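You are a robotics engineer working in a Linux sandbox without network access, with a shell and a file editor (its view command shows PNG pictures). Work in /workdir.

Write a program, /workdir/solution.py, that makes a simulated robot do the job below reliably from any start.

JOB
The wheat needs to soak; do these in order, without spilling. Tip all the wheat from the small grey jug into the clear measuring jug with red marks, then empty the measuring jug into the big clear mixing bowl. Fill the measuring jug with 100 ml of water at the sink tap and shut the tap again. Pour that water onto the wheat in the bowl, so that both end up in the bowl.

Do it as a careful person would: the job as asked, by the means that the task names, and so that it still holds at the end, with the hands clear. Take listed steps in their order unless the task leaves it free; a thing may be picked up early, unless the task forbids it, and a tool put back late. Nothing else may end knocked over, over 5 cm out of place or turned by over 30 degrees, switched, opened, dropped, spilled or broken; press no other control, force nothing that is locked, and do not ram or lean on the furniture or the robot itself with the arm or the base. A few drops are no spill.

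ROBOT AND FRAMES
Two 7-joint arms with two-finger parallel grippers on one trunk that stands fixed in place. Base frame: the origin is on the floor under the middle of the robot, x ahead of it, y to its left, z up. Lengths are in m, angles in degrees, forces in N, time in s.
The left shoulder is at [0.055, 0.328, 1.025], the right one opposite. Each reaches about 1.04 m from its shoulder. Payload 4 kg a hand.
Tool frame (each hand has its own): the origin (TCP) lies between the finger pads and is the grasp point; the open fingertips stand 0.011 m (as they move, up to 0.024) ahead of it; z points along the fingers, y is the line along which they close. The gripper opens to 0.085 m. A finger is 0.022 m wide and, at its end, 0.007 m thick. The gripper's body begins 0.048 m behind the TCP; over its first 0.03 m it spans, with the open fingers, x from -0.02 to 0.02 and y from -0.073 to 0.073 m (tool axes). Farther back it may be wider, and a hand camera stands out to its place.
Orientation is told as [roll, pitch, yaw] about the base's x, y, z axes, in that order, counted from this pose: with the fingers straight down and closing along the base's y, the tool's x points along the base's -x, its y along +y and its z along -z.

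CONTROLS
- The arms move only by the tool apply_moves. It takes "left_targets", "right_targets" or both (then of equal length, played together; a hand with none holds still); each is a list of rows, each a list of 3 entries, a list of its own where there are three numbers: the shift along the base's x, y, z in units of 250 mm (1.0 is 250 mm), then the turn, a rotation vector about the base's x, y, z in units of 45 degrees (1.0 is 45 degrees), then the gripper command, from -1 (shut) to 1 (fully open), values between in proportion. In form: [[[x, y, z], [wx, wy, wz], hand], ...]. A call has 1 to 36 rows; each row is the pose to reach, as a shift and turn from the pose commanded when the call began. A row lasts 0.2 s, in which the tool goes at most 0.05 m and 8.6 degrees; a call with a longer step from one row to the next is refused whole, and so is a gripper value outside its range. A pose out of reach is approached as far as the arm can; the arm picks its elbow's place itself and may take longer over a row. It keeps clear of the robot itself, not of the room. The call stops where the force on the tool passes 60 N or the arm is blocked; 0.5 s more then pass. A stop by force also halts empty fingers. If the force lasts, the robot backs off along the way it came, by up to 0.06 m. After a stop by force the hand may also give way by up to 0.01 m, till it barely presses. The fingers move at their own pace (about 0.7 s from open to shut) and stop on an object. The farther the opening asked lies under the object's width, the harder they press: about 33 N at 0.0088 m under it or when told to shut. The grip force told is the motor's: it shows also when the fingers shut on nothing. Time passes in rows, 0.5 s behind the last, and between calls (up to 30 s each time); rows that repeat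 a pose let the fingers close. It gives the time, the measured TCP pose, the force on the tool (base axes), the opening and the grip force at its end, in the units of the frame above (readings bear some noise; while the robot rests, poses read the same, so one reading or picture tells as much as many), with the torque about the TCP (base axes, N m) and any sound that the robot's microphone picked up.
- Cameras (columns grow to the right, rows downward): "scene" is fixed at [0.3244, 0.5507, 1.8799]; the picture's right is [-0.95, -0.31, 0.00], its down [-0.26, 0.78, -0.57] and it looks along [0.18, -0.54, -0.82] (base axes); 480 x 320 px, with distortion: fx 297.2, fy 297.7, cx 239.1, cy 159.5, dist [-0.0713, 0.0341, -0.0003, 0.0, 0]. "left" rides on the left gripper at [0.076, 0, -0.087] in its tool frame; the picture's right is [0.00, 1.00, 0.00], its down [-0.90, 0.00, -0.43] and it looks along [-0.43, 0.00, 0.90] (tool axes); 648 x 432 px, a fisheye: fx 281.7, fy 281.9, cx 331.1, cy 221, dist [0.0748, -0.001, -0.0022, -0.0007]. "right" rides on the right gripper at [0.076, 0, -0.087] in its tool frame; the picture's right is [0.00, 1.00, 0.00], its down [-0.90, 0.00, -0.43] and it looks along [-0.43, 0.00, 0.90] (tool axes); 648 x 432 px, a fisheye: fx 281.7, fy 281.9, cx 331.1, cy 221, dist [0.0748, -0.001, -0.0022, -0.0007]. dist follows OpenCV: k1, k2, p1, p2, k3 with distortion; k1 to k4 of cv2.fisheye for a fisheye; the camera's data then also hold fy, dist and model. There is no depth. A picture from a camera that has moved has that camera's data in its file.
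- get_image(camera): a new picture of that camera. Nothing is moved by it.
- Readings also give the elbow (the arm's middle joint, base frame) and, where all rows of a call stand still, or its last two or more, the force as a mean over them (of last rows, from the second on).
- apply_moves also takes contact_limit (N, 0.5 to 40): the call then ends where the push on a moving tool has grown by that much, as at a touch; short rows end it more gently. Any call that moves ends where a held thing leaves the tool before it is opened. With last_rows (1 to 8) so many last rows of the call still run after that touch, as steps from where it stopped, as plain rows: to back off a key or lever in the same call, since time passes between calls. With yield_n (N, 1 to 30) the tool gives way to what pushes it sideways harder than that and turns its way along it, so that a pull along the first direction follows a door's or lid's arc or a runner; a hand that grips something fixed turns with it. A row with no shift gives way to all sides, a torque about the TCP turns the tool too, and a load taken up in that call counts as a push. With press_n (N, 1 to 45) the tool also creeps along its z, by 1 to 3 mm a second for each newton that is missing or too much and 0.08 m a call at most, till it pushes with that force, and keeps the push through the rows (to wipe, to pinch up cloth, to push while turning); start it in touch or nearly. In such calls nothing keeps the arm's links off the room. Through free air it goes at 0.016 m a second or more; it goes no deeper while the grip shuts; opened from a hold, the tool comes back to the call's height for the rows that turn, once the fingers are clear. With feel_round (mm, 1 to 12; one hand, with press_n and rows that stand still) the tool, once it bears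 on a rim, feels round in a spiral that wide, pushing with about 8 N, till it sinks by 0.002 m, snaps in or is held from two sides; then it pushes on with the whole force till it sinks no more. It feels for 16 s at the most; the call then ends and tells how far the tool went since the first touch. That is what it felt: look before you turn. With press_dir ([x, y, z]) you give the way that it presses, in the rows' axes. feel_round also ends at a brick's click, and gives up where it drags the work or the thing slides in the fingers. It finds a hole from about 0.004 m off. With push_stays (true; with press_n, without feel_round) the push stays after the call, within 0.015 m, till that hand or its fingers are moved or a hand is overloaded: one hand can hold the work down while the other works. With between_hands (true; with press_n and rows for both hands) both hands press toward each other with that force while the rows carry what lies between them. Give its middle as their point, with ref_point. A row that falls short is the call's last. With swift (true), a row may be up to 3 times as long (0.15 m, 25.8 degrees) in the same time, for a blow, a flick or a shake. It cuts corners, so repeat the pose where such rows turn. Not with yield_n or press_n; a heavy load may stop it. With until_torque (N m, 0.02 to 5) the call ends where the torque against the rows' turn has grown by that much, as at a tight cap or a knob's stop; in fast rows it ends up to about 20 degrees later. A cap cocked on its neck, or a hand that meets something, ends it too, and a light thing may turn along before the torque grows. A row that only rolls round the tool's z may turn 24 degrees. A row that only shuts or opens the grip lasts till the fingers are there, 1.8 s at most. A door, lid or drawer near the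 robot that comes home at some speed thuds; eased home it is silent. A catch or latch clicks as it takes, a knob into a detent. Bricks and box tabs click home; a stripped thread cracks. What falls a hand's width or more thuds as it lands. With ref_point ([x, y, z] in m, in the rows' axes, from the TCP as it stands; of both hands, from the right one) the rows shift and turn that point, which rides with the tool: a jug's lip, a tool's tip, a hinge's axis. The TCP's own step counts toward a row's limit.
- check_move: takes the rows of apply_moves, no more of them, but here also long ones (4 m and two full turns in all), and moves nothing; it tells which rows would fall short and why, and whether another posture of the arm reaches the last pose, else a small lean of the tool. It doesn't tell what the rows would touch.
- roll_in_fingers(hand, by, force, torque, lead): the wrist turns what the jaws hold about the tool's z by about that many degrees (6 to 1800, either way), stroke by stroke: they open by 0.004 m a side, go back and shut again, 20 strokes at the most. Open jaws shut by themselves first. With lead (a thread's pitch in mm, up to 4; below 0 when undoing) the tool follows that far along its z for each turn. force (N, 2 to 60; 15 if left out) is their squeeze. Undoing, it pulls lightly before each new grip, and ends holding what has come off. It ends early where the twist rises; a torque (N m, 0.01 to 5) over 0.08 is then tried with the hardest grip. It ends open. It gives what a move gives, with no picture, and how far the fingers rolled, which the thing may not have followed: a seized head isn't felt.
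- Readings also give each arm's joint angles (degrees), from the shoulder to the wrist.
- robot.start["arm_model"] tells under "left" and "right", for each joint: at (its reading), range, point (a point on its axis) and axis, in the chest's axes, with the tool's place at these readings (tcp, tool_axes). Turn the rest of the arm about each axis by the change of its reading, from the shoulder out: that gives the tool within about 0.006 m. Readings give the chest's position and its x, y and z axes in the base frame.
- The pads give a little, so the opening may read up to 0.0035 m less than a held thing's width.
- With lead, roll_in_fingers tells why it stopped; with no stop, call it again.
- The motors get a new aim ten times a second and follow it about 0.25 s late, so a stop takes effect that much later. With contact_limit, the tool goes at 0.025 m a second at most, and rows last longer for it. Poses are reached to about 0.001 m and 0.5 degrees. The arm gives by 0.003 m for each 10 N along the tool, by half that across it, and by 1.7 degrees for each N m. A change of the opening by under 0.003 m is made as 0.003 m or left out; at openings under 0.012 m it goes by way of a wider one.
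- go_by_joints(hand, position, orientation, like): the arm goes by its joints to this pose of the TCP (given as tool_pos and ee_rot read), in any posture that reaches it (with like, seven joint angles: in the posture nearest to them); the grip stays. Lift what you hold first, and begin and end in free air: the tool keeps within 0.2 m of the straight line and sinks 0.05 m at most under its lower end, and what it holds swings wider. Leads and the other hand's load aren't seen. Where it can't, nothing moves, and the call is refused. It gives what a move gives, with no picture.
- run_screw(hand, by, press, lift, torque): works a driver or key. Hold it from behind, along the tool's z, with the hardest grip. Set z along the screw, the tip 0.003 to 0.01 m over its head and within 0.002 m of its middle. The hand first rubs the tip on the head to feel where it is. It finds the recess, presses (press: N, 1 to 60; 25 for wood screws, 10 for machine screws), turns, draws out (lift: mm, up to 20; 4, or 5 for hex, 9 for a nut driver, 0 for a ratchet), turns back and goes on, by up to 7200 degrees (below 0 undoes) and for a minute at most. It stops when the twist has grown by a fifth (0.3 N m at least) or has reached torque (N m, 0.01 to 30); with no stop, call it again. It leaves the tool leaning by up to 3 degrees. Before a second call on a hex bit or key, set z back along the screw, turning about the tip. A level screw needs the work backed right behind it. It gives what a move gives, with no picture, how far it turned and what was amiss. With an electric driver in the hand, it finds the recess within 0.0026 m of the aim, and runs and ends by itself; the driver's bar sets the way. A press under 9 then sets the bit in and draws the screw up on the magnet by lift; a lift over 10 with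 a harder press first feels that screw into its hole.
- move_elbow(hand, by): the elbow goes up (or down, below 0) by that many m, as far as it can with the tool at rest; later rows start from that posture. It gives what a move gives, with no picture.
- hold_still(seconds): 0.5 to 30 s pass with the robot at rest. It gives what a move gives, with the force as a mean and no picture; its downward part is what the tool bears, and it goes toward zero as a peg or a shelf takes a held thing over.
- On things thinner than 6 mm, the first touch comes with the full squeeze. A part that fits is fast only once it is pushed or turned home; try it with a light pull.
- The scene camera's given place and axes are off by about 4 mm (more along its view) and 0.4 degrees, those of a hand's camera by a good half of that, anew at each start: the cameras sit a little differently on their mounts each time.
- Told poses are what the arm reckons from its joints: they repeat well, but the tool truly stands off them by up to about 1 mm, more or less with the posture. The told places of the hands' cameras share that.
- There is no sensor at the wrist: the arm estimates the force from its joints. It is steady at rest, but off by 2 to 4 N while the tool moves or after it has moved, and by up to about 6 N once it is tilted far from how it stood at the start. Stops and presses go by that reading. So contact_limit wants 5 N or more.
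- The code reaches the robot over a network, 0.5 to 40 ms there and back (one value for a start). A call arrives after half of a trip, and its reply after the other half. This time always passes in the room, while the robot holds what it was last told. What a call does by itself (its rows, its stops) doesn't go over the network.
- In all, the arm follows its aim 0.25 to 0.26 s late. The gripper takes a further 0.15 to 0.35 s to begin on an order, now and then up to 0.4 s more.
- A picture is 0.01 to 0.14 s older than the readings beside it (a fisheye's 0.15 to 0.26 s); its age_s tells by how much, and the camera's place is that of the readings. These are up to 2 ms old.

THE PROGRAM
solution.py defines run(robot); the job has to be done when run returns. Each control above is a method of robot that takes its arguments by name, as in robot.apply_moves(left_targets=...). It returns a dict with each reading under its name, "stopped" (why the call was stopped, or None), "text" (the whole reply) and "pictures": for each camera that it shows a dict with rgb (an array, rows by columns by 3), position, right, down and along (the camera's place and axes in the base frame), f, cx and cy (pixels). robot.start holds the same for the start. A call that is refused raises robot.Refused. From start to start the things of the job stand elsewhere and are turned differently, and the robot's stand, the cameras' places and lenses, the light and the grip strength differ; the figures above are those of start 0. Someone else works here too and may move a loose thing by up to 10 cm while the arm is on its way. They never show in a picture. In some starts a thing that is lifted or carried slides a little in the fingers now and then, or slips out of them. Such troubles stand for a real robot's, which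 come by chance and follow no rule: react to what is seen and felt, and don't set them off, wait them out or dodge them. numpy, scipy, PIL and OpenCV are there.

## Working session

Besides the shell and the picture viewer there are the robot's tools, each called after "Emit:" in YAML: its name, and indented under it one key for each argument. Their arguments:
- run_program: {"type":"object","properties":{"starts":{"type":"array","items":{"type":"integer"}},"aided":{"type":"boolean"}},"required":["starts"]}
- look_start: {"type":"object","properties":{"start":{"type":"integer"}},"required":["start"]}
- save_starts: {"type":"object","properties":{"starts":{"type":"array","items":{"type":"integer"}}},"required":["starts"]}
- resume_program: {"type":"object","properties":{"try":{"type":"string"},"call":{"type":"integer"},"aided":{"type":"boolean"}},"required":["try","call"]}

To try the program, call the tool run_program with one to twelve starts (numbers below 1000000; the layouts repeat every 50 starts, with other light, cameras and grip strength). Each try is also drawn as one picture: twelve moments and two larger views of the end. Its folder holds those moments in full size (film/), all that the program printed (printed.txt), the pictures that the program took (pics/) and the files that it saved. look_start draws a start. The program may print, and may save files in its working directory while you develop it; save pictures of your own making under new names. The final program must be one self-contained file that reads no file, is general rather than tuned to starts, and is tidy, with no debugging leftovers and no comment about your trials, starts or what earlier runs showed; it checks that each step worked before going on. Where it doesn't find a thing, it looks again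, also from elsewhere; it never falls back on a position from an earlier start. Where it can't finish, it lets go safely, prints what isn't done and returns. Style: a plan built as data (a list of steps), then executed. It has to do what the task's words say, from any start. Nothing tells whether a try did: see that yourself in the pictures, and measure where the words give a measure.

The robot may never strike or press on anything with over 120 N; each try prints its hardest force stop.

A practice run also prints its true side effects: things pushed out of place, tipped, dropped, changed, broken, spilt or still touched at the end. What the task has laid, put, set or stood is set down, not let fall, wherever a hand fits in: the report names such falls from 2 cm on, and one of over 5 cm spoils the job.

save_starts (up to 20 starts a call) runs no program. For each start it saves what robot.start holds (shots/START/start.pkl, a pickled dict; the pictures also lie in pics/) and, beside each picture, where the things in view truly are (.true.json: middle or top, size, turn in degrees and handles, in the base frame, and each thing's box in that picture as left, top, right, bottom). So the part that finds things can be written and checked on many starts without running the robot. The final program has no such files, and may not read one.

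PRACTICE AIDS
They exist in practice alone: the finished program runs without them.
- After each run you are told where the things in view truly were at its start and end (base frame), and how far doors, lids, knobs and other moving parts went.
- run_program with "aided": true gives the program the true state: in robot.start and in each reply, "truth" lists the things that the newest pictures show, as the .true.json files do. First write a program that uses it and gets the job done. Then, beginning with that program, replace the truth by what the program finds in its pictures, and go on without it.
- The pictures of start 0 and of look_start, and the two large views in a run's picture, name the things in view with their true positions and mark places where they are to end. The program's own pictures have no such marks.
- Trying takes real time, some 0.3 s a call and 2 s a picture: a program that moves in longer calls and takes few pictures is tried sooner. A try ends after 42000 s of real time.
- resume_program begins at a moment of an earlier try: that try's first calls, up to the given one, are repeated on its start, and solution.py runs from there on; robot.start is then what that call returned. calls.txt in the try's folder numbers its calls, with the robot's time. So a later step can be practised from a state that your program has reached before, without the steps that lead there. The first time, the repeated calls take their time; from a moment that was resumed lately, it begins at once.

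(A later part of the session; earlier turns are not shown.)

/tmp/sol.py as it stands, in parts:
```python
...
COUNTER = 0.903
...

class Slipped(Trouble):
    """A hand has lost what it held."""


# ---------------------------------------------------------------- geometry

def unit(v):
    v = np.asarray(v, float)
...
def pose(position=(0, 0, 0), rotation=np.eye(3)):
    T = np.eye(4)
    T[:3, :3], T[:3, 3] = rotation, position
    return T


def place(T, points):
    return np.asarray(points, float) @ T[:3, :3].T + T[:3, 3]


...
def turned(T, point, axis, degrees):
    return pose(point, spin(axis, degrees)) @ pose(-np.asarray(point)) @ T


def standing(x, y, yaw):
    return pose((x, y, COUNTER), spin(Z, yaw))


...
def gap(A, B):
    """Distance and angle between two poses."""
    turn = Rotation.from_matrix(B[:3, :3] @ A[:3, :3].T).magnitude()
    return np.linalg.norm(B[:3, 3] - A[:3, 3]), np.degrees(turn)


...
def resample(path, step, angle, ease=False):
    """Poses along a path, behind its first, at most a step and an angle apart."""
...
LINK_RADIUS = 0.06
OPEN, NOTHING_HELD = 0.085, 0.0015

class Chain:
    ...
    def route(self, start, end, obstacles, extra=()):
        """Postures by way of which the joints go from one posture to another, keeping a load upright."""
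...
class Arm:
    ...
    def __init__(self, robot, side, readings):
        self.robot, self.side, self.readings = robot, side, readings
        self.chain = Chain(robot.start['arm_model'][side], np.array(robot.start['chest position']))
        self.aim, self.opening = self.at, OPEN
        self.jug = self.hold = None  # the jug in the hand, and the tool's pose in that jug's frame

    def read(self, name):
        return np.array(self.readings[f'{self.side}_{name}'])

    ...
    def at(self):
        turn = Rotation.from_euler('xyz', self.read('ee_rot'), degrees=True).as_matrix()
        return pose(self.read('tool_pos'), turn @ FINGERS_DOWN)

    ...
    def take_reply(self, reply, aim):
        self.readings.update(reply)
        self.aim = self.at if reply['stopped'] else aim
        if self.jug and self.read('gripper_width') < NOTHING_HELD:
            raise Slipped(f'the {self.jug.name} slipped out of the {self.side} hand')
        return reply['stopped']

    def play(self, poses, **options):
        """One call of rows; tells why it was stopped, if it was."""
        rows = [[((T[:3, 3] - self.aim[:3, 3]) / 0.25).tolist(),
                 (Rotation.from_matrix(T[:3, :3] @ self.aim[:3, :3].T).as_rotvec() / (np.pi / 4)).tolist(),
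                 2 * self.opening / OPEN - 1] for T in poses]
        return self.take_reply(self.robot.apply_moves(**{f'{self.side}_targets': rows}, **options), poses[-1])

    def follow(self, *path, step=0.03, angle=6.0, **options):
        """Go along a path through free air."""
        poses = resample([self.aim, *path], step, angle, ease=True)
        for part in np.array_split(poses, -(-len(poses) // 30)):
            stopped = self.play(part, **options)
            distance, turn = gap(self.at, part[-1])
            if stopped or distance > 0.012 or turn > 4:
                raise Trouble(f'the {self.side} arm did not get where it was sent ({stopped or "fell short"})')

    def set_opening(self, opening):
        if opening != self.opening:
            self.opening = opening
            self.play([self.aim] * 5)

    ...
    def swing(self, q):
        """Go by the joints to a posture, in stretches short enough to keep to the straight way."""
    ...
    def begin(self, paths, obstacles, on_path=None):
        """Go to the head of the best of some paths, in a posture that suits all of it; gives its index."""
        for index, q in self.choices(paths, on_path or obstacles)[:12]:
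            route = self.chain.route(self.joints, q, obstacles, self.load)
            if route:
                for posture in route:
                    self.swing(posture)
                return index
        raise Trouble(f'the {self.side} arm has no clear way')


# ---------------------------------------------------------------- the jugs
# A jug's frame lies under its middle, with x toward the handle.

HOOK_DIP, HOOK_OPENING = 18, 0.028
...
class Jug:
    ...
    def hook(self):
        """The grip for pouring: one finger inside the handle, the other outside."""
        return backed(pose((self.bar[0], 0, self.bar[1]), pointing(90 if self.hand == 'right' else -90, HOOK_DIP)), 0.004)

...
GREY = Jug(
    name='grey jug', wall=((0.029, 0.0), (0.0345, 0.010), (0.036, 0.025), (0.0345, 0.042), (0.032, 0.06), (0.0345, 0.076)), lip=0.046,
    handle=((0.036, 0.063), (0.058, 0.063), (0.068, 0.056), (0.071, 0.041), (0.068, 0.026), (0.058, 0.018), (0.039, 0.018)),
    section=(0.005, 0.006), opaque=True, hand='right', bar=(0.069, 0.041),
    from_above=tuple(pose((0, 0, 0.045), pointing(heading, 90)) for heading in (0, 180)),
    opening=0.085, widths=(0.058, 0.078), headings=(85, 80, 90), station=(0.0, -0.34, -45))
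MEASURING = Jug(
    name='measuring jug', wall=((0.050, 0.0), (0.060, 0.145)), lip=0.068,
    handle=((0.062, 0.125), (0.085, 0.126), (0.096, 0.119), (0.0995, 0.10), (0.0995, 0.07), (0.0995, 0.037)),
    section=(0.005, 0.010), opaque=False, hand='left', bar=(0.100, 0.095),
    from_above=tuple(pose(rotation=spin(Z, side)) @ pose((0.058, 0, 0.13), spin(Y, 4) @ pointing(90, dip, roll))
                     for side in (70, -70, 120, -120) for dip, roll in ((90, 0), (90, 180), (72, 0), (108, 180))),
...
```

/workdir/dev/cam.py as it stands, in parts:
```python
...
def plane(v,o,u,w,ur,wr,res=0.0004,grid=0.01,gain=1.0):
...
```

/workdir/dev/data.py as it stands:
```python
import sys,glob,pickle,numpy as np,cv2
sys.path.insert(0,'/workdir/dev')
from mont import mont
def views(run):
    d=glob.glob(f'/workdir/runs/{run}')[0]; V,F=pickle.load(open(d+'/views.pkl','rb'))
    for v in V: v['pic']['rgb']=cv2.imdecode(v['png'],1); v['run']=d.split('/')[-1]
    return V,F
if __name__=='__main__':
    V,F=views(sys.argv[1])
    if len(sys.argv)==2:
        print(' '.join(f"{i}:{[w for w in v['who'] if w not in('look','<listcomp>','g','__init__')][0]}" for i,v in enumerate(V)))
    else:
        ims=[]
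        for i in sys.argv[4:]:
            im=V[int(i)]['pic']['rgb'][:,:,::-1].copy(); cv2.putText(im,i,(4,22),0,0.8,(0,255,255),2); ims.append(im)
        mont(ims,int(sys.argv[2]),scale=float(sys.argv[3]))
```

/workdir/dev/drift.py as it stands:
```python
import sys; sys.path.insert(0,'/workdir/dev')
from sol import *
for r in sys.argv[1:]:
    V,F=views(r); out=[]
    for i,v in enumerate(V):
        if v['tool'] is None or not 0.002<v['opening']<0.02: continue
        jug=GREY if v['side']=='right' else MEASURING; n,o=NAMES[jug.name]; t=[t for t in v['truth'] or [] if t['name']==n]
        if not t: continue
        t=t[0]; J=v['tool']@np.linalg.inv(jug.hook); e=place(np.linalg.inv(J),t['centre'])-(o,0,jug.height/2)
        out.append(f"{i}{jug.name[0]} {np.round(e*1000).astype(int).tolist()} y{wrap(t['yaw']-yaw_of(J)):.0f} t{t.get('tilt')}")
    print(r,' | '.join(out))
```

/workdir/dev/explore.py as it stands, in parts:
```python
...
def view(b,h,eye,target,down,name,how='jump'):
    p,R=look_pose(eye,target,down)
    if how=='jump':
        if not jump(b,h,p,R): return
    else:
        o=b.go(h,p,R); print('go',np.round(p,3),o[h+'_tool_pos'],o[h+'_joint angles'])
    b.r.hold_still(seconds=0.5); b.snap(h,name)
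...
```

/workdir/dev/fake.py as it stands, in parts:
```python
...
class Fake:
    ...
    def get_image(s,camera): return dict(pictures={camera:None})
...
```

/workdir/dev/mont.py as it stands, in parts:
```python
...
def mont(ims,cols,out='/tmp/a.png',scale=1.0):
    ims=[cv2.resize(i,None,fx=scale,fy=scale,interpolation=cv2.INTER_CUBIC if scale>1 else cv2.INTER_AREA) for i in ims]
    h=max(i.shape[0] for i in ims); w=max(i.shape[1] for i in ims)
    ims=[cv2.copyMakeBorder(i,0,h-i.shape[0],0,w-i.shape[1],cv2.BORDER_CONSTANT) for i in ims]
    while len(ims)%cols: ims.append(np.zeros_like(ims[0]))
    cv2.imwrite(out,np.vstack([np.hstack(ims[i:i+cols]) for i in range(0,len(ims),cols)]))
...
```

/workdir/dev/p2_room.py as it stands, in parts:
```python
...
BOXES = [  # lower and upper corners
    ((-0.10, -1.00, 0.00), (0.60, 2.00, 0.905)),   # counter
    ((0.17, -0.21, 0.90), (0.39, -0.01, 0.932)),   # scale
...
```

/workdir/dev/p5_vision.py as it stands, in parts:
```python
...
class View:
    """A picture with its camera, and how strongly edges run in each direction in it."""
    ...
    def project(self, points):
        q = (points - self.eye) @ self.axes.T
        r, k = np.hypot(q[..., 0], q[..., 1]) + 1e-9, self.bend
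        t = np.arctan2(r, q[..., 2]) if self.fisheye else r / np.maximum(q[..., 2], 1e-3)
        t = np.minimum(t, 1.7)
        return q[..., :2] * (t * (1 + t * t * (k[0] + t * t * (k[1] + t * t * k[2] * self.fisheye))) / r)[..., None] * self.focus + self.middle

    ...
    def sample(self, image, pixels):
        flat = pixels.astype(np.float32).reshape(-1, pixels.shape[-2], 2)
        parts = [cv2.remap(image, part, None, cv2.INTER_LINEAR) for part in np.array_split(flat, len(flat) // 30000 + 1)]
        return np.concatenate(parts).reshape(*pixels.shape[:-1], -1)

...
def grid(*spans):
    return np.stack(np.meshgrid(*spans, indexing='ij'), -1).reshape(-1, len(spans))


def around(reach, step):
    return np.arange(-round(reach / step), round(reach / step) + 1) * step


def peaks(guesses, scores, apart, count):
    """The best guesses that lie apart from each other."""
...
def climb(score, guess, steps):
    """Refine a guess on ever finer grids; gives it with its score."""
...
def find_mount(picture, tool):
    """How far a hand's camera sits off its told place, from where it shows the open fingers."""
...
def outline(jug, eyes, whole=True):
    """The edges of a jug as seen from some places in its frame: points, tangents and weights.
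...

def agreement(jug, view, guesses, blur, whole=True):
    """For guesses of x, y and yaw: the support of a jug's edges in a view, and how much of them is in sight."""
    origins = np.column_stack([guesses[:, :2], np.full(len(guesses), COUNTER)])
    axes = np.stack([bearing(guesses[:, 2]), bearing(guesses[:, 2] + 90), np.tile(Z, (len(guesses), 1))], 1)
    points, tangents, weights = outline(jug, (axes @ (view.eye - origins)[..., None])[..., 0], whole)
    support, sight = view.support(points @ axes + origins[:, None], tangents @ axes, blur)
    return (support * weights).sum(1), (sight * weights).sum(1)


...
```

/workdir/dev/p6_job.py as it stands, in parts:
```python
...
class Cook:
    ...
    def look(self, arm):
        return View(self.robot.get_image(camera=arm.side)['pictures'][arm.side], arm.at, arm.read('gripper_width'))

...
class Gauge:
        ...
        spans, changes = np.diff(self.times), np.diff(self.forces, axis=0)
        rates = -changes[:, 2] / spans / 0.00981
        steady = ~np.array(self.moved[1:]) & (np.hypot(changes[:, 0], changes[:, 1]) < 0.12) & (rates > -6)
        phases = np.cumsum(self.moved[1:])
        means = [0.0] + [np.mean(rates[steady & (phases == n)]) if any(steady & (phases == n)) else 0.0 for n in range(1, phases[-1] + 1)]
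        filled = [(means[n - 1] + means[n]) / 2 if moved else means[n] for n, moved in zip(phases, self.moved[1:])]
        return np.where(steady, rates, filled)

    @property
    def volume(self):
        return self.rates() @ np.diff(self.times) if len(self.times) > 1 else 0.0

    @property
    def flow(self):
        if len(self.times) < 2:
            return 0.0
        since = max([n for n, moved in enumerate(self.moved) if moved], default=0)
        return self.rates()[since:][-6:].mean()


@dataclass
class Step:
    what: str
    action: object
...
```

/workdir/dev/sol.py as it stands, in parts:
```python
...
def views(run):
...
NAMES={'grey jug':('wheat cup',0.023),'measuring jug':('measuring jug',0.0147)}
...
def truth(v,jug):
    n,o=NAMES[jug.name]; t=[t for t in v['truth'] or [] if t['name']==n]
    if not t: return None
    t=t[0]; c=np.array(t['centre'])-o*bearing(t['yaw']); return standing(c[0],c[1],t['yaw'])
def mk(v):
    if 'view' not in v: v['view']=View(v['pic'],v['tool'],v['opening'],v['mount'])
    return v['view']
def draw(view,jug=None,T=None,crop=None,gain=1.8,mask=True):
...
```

View /tmp/a.png

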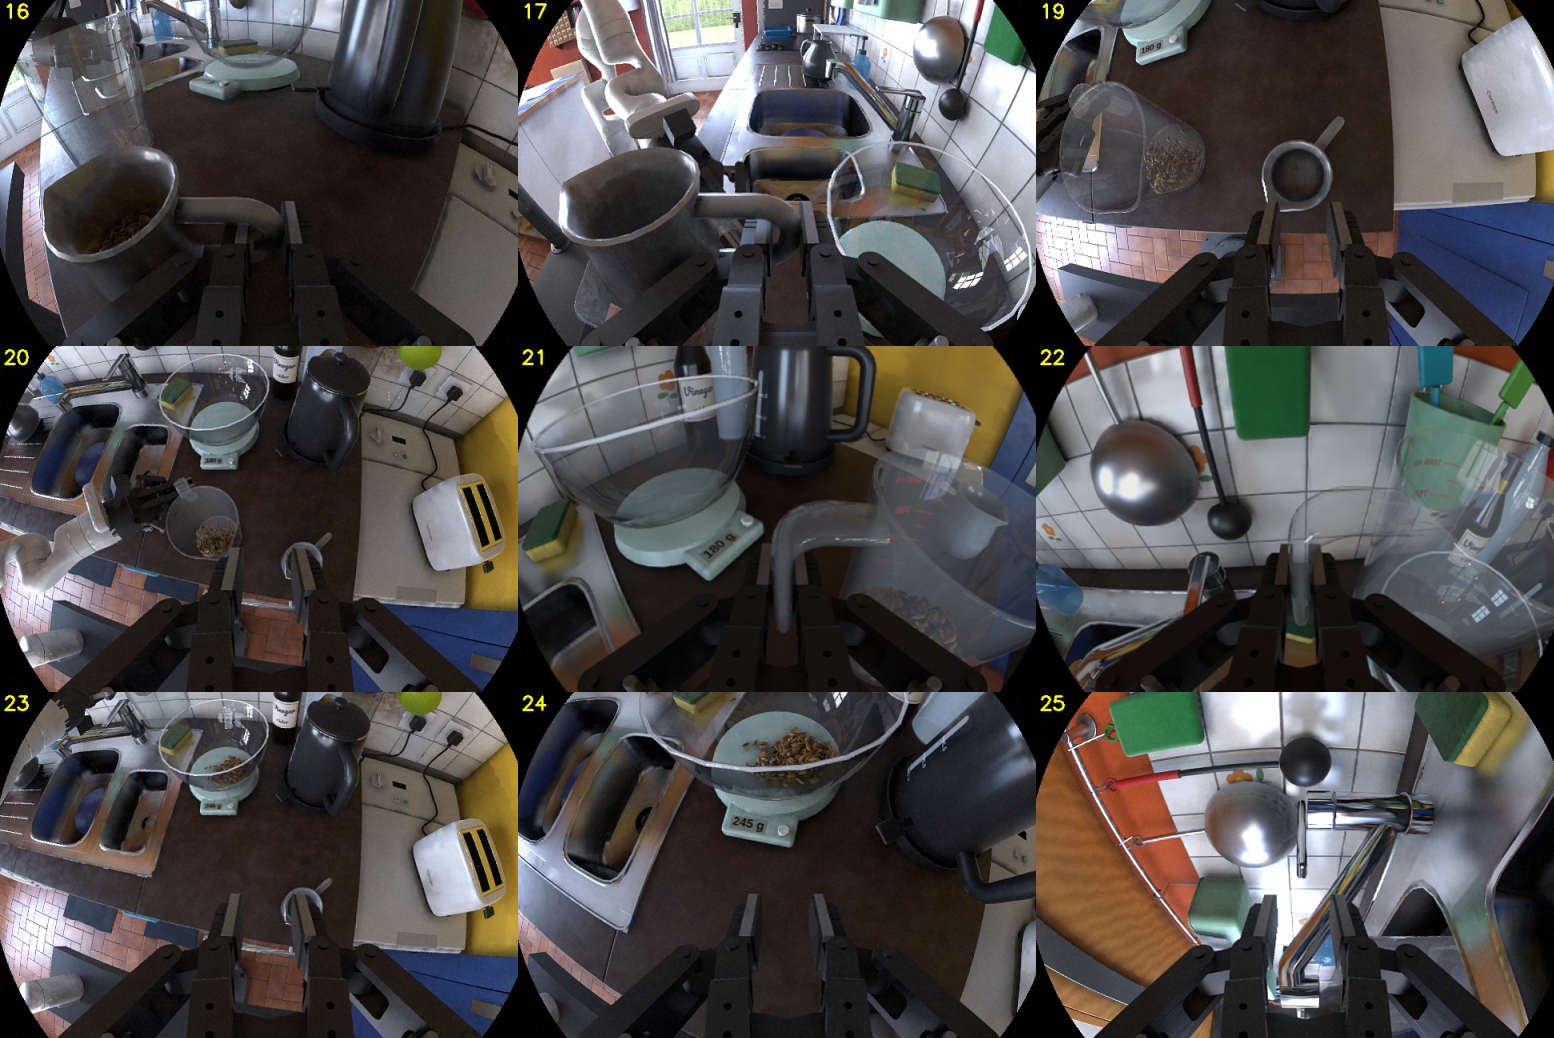

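```bash
cd /workdir; python - <<'E'
p='/workdir/dev/p5_vision.py'; s=open(p).read()
a=s.index("def agreement(")
s=s[:a]+'''def agreement(jug, view, poses, blur, whole=True):
    """For some poses of a jug: the support of its edges in a view, and how much of them is in sight."""
    axes, origins = poses[:, :3, :3].transpose(0, 2, 1), poses[:, :3, 3]
    points, tangents, weights = outline(jug, (axes @ (view.eye - origins)[..., None])[..., 0], whole)
    support, sight = view.support(points @ axes + origins[:, None], tangents @ axes, blur)
    return (support * weights).sum(1), (sight * weights).sum(1)


def likeness(jug, view, at):
    """How well a view bears out a jug at a pose, from 0 to 1."""
    support, sight = agreement(jug, view, at[None], 0)
    return support[0] / max(sight[0], 4.0)


def poses_from(shifts, turns):
    poses = np.tile(np.eye(4), (len(shifts), 1, 1))
    poses[:, :3, :3], poses[:, :3, 3] = Rotation.from_rotvec(np.radians(turns)).as_matrix(), shifts
    return poses


def fit_standing(jug, views, xs, ys):
    """The best pose of a jug that stands on a patch of the counter."""
    def score(guesses, blur, whole=True):
        poses = poses_from(guesses * (1, 1, 0) + COUNTER * Z, guesses * Z)
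        return sum(agreement(jug, view, poses, blur, whole)[0] for view in views)

    spots, fits = grid(xs, ys, [0.0]), []
    for spot in peaks(spots, score(spots, 2, False), (0.015, 0.015, 1), 6):
        spots = spot + grid(around(0.006, 0.002), around(0.006, 0.002), [0.0])
        turns = spots[score(spots, 1, False).argmax()] + grid([0.0], [0.0], np.arange(-180, 180, 3.0))
        fits += [climb(score, guess, (0.002, 0.002, 2.0)) for guess in peaks(turns, score(turns, 1), (1, 1, 20), 2)]
    return standing(*max(fits, key=lambda fit: fit[1])[0])


def find_jug(jug, views, corner):
    """A jug's pose on the counter; the fewer the views, the clearer they have to show it."""
    found = fit_standing(jug, views, corner[0] + np.arange(-0.10, 0.24, 0.006), corner[1] + np.arange(-0.56, 0.14, 0.006))
    clear = sorted(likeness(jug, view, found) for view in views)[::-1]
    return found if clear[0] > 0.62 or (len(clear) > 1 and clear[1] > 0.42) else None


def confirm_jug(jug, views, near):
    """A jug's pose, if the newest view shows it close to where it was expected."""
    found = fit_standing(jug, views[-1:], near[0, 3] + around(0.024, 0.004), near[1, 3] + around(0.024, 0.004))
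    distance, turn = gap(found, near)
    return found if likeness(jug, views[-1], found) > 0.48 and distance < 0.025 and turn < 20 else None


def find_hold(jug, view, tool):
    """The tool's pose in the frame of a jug that it holds by the handle, where that may have slid and turned."""
    grasp = pose((jug.bar[0], 0, jug.bar[1]))

    def poses(guesses):
        return tool @ np.linalg.inv(jug.hook) @ grasp @ poses_from(guesses[:, :3], guesses[:, 3:]) @ np.linalg.inv(grasp)

    def score(guesses, blur):
        return agreement(jug, view, poses(guesses), blur)[0] - 0.1 * ((guesses / (0.004, 0.02, 0.02, 20, 20, 6)) ** 2).sum(1)

    guesses, fits = grid([0.0], around(0.016, 0.004), around(0.02, 0.004), around(24, 4), around(24, 4), [0.0]), []
    steps = np.array([0.002, 0.002, 0.002, 2, 2, 2]) * grid(*[(-1, 0, 1)] * 6)
    for guess in peaks(guesses, score(guesses, 2), (1, 0.009, 0.009, 9, 9, 1), 4):
        for blur, shrink in ((2, 1), (1, 1), (1, 0.7), (1, 0.5), (1, 0.5), (0, 0.3)):
            scores = score(guess + shrink * steps, blur)
            guess = guess + shrink * steps[scores.argmax()]
        fits.append((scores.max(), poses(guess[None])[0]))
    found = max(fits, key=lambda fit: fit[0])[1]
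    return np.linalg.inv(found) @ tool if likeness(jug, view, found) > 0.4 else None
'''
open(p,'w').write(s)
E
cat > dev/evalh.py <<'E'
import sys; sys.path.insert(0,'/workdir/dev')
from sol import *
import time
ims=[]
for r in sys.argv[2:]:
    V,F=views(r); out=[]
    for i,v in enumerate(V):
        if v['tool'] is None or not 0.002<v['opening']<0.02: continue
        jug=GREY if v['side']=='right' else MEASURING; n,o=NAMES[jug.name]; t=[t for t in v['truth'] or [] if t['name']==n]
        if not t: continue
        t=t[0]; t0=time.time(); H=find_hold(jug,mk(v),v['tool'])
        if H is None: out.append(f'{i} None'); ims.append(draw(mk(v),jug,v['tool']@np.linalg.inv(jug.hook),310)); continue
        J=v['tool']@np.linalg.inv(H); e=place(np.linalg.inv(J),t['centre'])-(o,0,jug.height/2); D=jug.hook@np.linalg.inv(H)
        out.append(f"{i}{jug.name[0]} e{np.round(e*1000).astype(int).tolist()} t{np.degrees(np.arccos(J[2,2])):.0f}/{t.get('tilt')} r{Rotation.from_matrix(D[:3,:3]).as_rotvec(degrees=True).round().astype(int).tolist()} q{likeness(jug,mk(v),J):.2f}")
        ims.append(draw(mk(v),jug,J,310))
    print(r,' | '.join(out),round(time.time()-t0,1),flush=True)
mont(ims[:20],5,out=sys.argv[1])
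E
(OMP_NUM_THREADS=1 python dev/evalh.py /tmp/a.png 014_start0 014_start19 014_start25 > /tmp/g.txt &  OMP_NUM_THREADS=1 python dev/evalh.py /tmp/b.png 014_start1 014_start6 013_start2 013_start11 > /tmp/m.txt; wait); cat /tmp/g.txt /tmp/m.txt
```

```text
014_start0 16g e[0, 0, 0] t1/1 r[8, -1, 1] q0.65 | 17g e[0, -2, 1] t7/8 r[2, 1, 0] q0.65 | 21m e[4, 1, 1] t1/0 r[0, -1, -3] q0.60 | 22m e[2, 7, 3] t5/4 r[-5, -1, 3] q0.55 | 27m e[3, 6, 2] t3/3 r[-1, -3, 2] q0.50 | 28m e[1, 0, -1] t3/3 r[2, -2, 1] q0.56 1.1
014_start19 14g e[0, 1, 0] t2/1 r[6, 1, 2] q0.74 | 15g e[0, -2, 3] t7/8 r[1, 2, 1] q0.67 | 19m e[1, 3, 2] t1/0 r[-1, -2, -1] q0.67 | 20m e[4, 12, 8] t4/5 r[-1, -4, 1] q0.43 | 25m e[5, 3, 2] t9/10 r[9, -2, 2] q0.57 | 26m e[4, 5, 3] t14/14 r[14, -1, 1] q0.50 1.0
014_start25 14g e[0, 2, -1] t2/1 r[7, 1, 2] q0.72 | 15g e[0, -1, 1] t20/21 r[0, -18, 3] q0.65 | 19m e[1, 3, 2] t1/0 r[0, -1, -2] q0.67 | 20m e[3, 6, 4] t5/7 r[5, -3, 2] q0.45 | 25m e[3, 3, 2] t6/8 r[6, -2, 2] q0.66 | 26m e[-1, 2, 1] t13/13 r[12, -3, 1] q0.51 1.2
014_start1 19g e[-2, 2, -1] t1/1 r[7, 0, 1] q0.66 | 20g e[-2, 2, -1] t2/2 r[6, 1, 1] q0.67 | 24m e[-4, 1, 1] t0/0 r[0, -1, 0] q0.64 | 25m e[-5, 4, 2] t2/2 r[-1, -2, -2] q0.47 | 30m e[-3, 1, 0] t2/2 r[1, -2, 0] q0.66 | 31m e[-4, 2, 0] t2/2 r[1, -2, -1] q0.43 1.2
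014_start6 14g e[-1, 1, -2] t1/1 r[8, -1, 0] q0.64 | 15g e[-1, 2, -1] t8/7 r[0, 2, 2] q0.63 | 19m e[1, 0, 1] t1/1 r[0, -2, 0] q0.58 | 20m e[1, 5, 4] t2/3 r[0, -2, 2] q0.42 1.1
013_start2 14g e[-1, -1, 1] t4/1 r[12, -1, 6] q0.62 | 15g e[0, 2, 1] t2/1 r[6, 0, 6] q0.65 | 19m e[1, 2, 0] t1/0 r[0, 0, -1] q0.67 | 20m e[3, 3, 1] t0/2 r[0, 0, -5] q0.52 | 24m e[2, 3, -1] t1/3 r[0, -1, -1] q0.67 | 25m e[3, 4, 1] t1/2 r[0, -1, -2] q0.53 1.1
013_start11 14g e[-2, -1, -1] t1/0 r[8, -1, 0] q0.66 | 15g e[-2, 2, -2] t3/1 r[5, 0, 2] q0.67 | 19m e[2, 5, 1] t1/0 r[0, 0, 0] q0.61 | 20m e[3, 3, 1] t3/3 r[-1, -3, -2] q0.53 | 24m e[1, 3, 0] t3/3 r[-1, -3, -1] q0.62 | 25m e[1, 4, 0] t3/3 r[-1, -3, -1] q0.54 1.0
```

View /tmp/a.png

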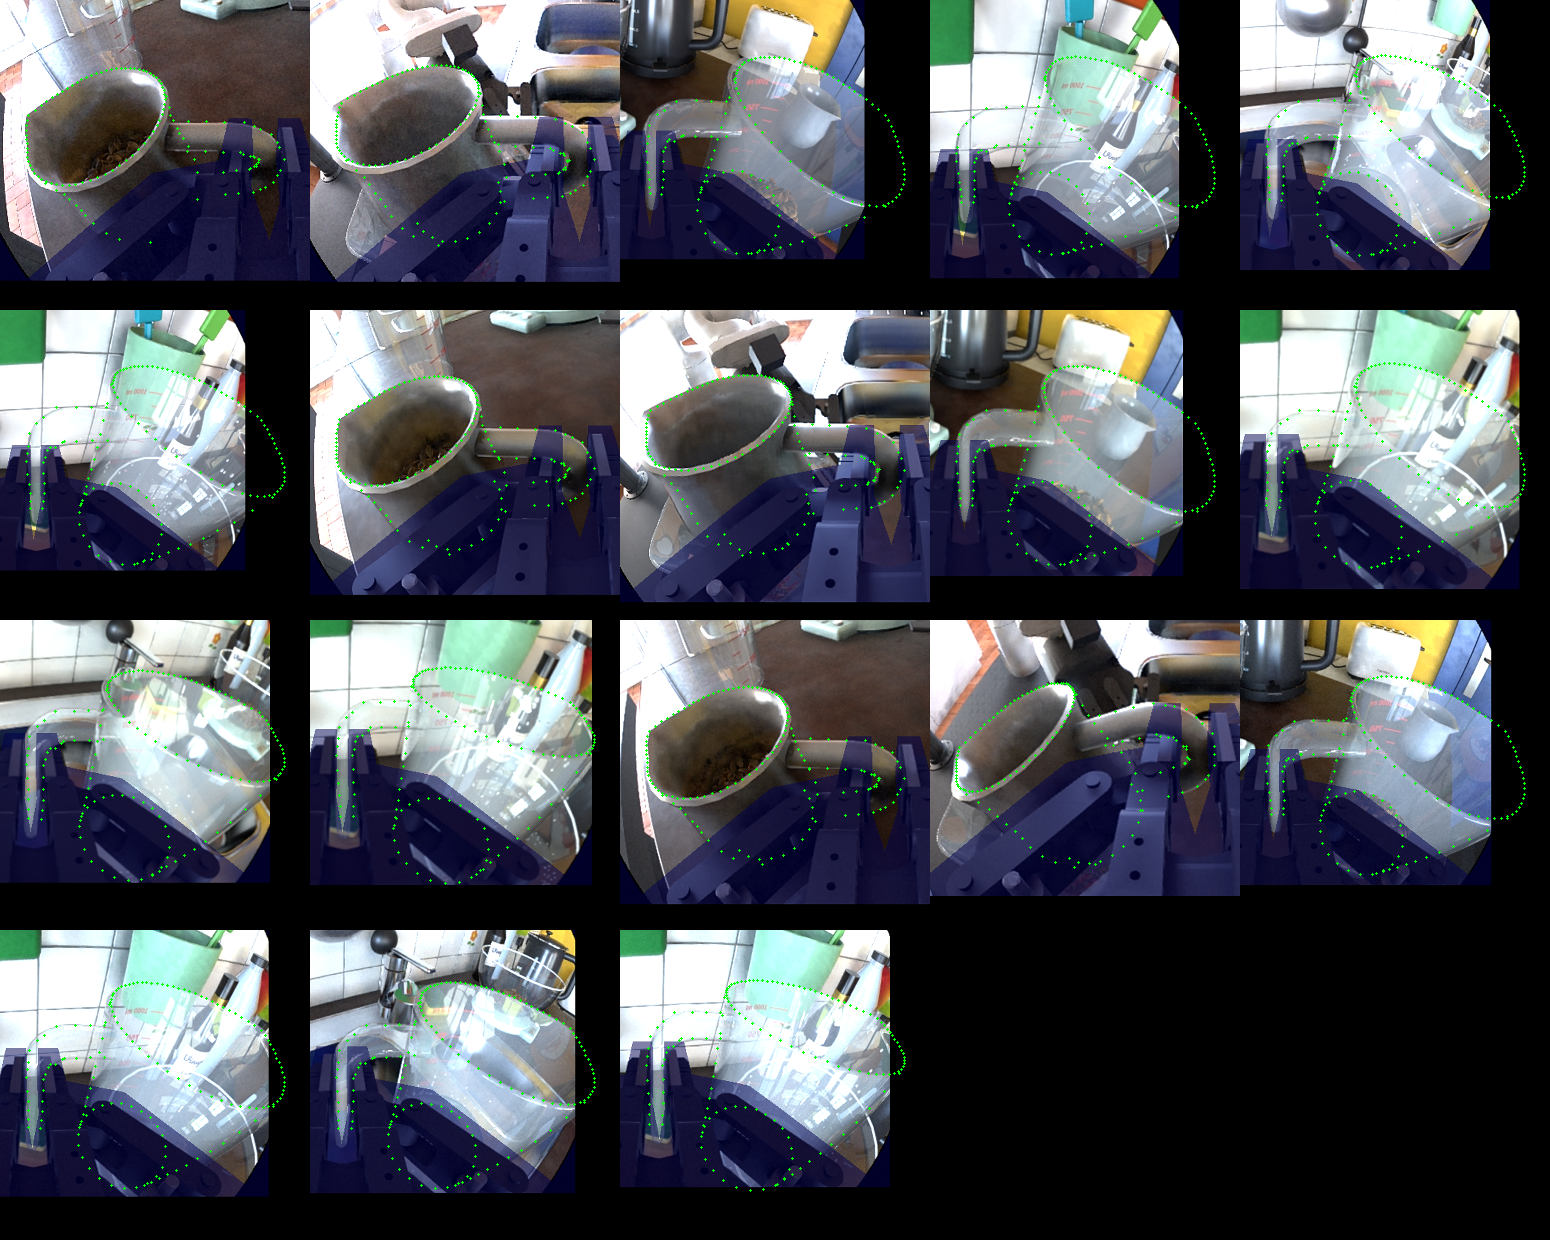

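```bash
cd /workdir
cat > /tmp/c.py <<'E'
import sys; sys.path.insert(0,'/workdir/dev')
from sol import *
from cam import View as CV,plane
ims=[]
for r in ('014_start0','014_start1','014_start19','014_start25'):
    V,F=views(r); b=[t for v in V for t in v['truth'] or [] if t['name']=='weighing bowl'][0]['centre']
    def cv(v): c=CV(v['pic']); c.eye=mk(v).eye; return c
    full=[V[f[1][0]] for f in F if f[0]=='confirm' and f[2]=='grey jug'][0]; emp=[v for v in V if 'check_grey' in v['who']][0]
    for v in (full,emp):
        T=truth(v,GREY); ims.append(plane(cv(v),T[:3,3]+0.006*Z,[0,-1,0],[1,0,0],(-0.05,0.05),(-0.05,0.05),res=0.0005,grid=0.7,gain=2))
    S=[i for i,v in enumerate(V) if v.get('tag')]
    for v in (V[3],V[S[0]-1],V[S[1]-1],V[S[0]],V[S[1]]):
        ims.append(plane(cv(v),[b[0],b[1],0.94],[0,-1,0],[1,0,0],(-0.11,0.11),(-0.13,0.09),res=0.0011,grid=0.7,gain=1.3))
mont(ims,7,scale=1.1)
E
OMP_NUM_THREADS=1 python /tmp/c.py
```

```text
Traceback (most recent call last):
  File "/tmp/c.py", line 8, in <module>
    full=[V[f[1][0]] for f in F if f[0]=='confirm' and f[2]=='grey jug'][0]; emp=[v for v in V if 'check_grey' in v['who']][0]
                                                                                 ~~~~~~~~~~~~~~~~~~~~~~~~~~~~~~~~~~~~~~~~~~^^^
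IndexError: list index out of range
```

View /tmp/a.png

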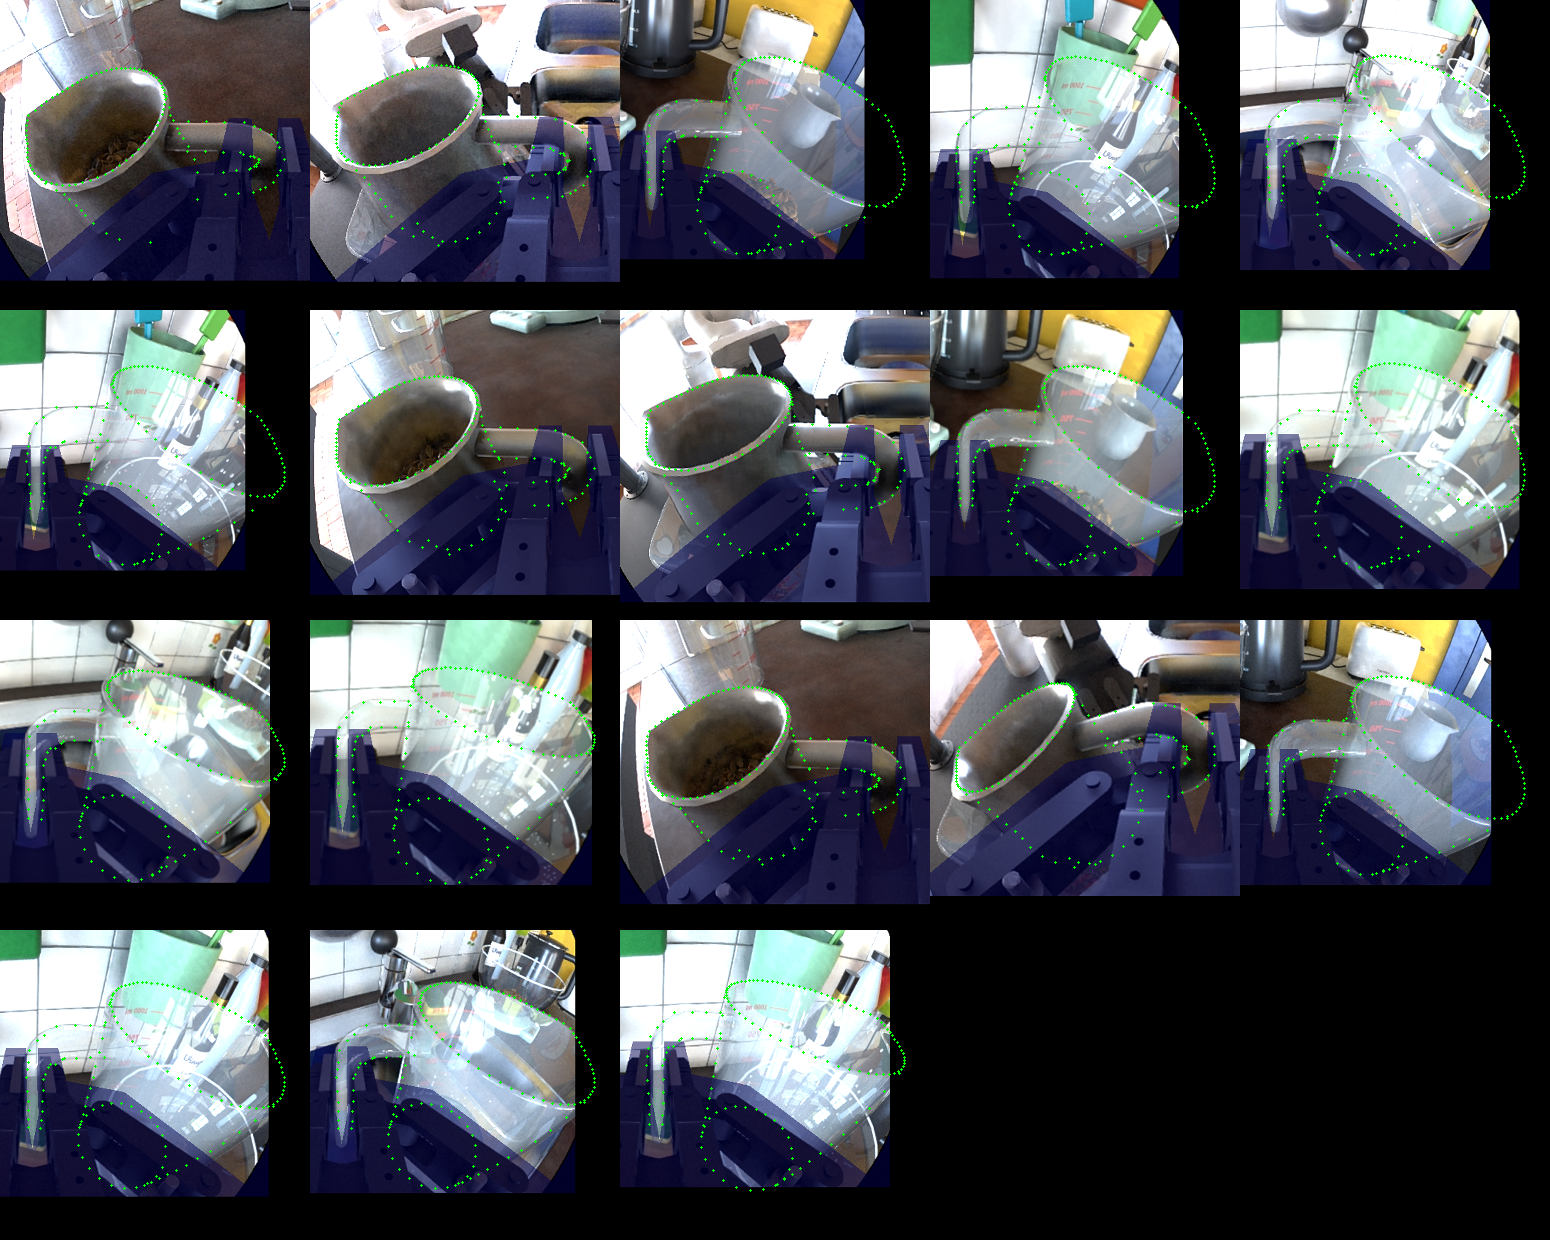

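```bash
cd /workdir; sed -i "s/emp=\[v for v in V if 'check_grey' in v\['who'\]\]\[0\]/emp=V[[i for i,v in enumerate(V) if v.get('tag')][0]-5]/" /tmp/c.py; OMP_NUM_THREADS=1 python /tmp/c.py && echo ok
```

```text
ok
```

View /tmp/a.png

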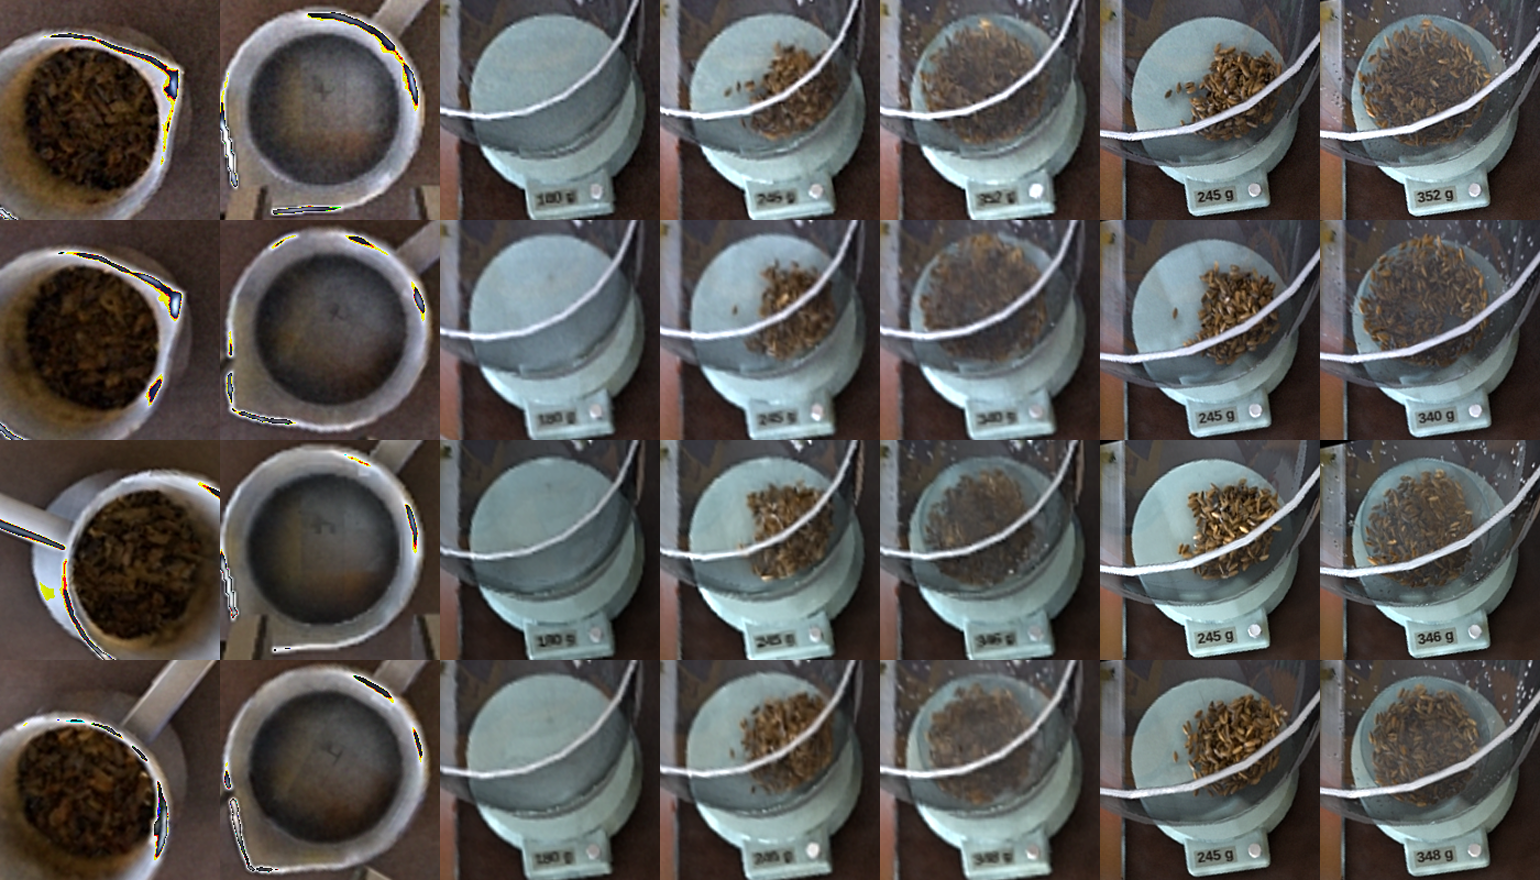

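```bash
cd /workdir; cp dev/p6_job.py dev/old_job.txt; cp dev/p3_arm.py dev/old_arm.txt; python - <<'E'
p='/workdir/dev/p1_geometry.py'; s=open(p).read()
s=s.replace('''class Slipped(Trouble):
    """A hand has lost what it held."""
''','''class Slipped(Trouble):
    """A hand has lost what it held."""


class NoWay(Trouble):
    """An arm cannot get to where it is wanted."""
''')
open(p,'w').write(s)
p='/workdir/dev/p2_room.py'; s=open(p).read()
s=s.replace("((-0.10, -1.00, 0.00), (0.60, 2.00, 0.905)),   # counter","((-0.09, -1.00, 0.00), (0.60, 2.00, 0.905)),   # counter")
open(p,'w').write(s)
p='/workdir/dev/p3_arm.py'; s=open(p).read()
s=s.replace("OPEN, NOTHING_HELD = 0.085, 0.0015","OPEN = 0.085")
s=s.replace('''        self.jug = self.hold = None  # the jug in the hand, and the tool's pose in that jug's frame
''','''        self.mount = find_mount(robot.start['pictures'][side], self.at)
        self.jug = self.hold = None  # the jug in the hand, and the tool's pose in that jug's frame
        self.gripped = 0.0           # the fingers' width when they took it
''')
s=s.replace('''    @property
    def load(self):''','''    @property
    def width(self):
        return float(self.read('gripper_width'))

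    @property
    def carried(self):
        """The pose of the held jug."""
        return self.aim @ np.linalg.inv(self.hold)

    @property
    def empty(self):
        return self.jug is None or self.width < 0.45 * self.gripped

    @property
    def load(self):''')
s=s.replace("        if self.jug and self.read('gripper_width') < NOTHING_HELD:","        if self.jug and self.empty:")
s=s.replace('''    def play(self, poses, **options):''','''    def look(self):
        return View(self.robot.get_image(camera=self.side)['pictures'][self.side], self.at, self.width, self.mount)

    def play(self, poses, **options):''')
s=s.replace('''    def follow(self, *path, step=0.03, angle=6.0, **options):''','''    def follow(self, *path, step=0.03, angle=6.0):''').replace("stopped = self.play(part, **options)","stopped = self.play(part)")
s=s.replace('''    def set_opening(self, opening):''','''    def feel(self, goal):
        """Go slowly to a pose or to a touch; tells whether it got there."""
        return not self.play(resample([self.aim, goal], 0.005, 2), contact_limit=8)

    def set_opening(self, opening):''')
a=s.index("            route = self.chain.route(self.joints, q, obstacles, self.load)")
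s=s[:a]+'''            route = self.chain.route(self.joints, q, obstacles, self.load)
            if route is None:
                continue
            try:
                for posture in route:
                    self.swing(posture)
                return index
            except self.robot.Refused:
                continue
        raise NoWay(f'the {self.side} arm has no clear way')
'''
open(p,'w').write(s)
p='/workdir/dev/p5_vision.py'; s=open(p).read()
s=s.replace('''def confirm_jug(jug, views, near):
    """A jug's pose, if the newest view shows it close to where it was expected."""
    found = fit_standing(jug, views[-1:],''','''def confirm_jug(jug, view, near):
    """A jug's pose, if a view shows it close to where it was expected."""
    found = fit_standing(jug, [view],''').replace("likeness(jug, views[-1], found) > 0.48","likeness(jug, view, found) > 0.48")
s=s.replace("likeness(jug, view, found) > 0.4 else None","likeness(jug, view, found) > 0.44 else None")
s+='''

def brownness(view, middle, radius):
    """For the spots of a level disc, how much more red than blue they show: about 0.3 for wheat."""
    spots = grid(around(radius, 0.002), around(radius, 0.002), [0.0])
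    pixels = view.project(middle + spots[np.linalg.norm(spots, axis=1) <= radius])
    red, _, blue = view.sample(cv2.GaussianBlur(view.rgb.astype(np.float32), (0, 0), 1.0), pixels).T
    return (red - blue) / (red + blue + 4)
'''
open(p,'w').write(s)
E
cat > /tmp/c.py <<'E'
import sys; sys.path.insert(0,'/workdir/dev')
from sol import *
for r in ('014_start0','014_start1','014_start19','014_start25','014_start6'):
    V,F=views(r); b=[t for v in V for t in v['truth'] or [] if t['name']=='weighing bowl'][0]['centre']
    S=[i for i,v in enumerate(V) if v.get('tag')]
    full=[V[f[1][0]] for f in F if f[0]=='confirm' and f[2]=='grey jug'][0]; emp=V[S[0]-5]
    print(r,'cup',[np.percentile(brownness(mk(v),truth(v,GREY)[:3,3]+0.006*Z,0.02),[10,50,90]).round(2).tolist() for v in (full,emp)])
    B=[brownness(mk(v),np.array([b[0],b[1],0.94]),0.055) for v in [V[3],V[S[0]-4],V[S[0]-1]]+([V[S[1]-3],V[S[1]-1]] if len(S)>1 else [])]
    print('   bowl',[np.percentile(x,[10,50,90]).round(2).tolist() for x in B],'corr',np.corrcoef(B)[2].round(2))
E
OMP_NUM_THREADS=1 python /tmp/c.py
```

```text
014_start0 cup [[0.39, 0.48, 0.56], [-0.0, 0.07, 0.19]]
   bowl [[-0.1, -0.08, -0.06], [-0.1, -0.08, -0.06], [-0.08, 0.03, 0.24], [-0.08, -0.04, -0.0], [-0.01, 0.07, 0.11]] corr [0.22 0.27 1.   0.8  0.01]
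014_start1 cup [[0.42, 0.53, 0.61], [-0.02, 0.08, 0.18]]
   bowl [[-0.12, -0.1, -0.08], [-0.12, -0.1, -0.08], [-0.1, 0.0, 0.24], [-0.11, -0.09, -0.06], [-0.04, 0.05, 0.1]] corr [0.06 0.04 1.   0.68 0.22]
014_start19 cup [[0.08, 0.47, 0.57], [-0.01, 0.08, 0.22]]
   bowl [[-0.1, -0.09, -0.06], [-0.1, -0.08, -0.06], [-0.07, 0.07, 0.26], [-0.05, -0.02, 0.01], [-0.02, 0.06, 0.13]] corr [-0.33 -0.28  1.    0.54  0.15]
014_start25 cup [[0.05, 0.51, 0.62], [0.02, 0.12, 0.23]]
   bowl [[-0.07, -0.06, -0.04], [-0.07, -0.06, -0.04], [-0.06, 0.09, 0.3], [-0.09, -0.04, 0.02], [0.0, 0.08, 0.13]] corr [ 0.08  0.14  1.    0.13 -0.12]
014_start6 cup [[0.01, 0.46, 0.58], [-0.02, 0.08, 0.22]]
   bowl [[-0.11, -0.09, -0.07], [-0.11, -0.09, -0.07], [-0.09, 0.05, 0.29]] corr [0.   0.18 1.  ]
```

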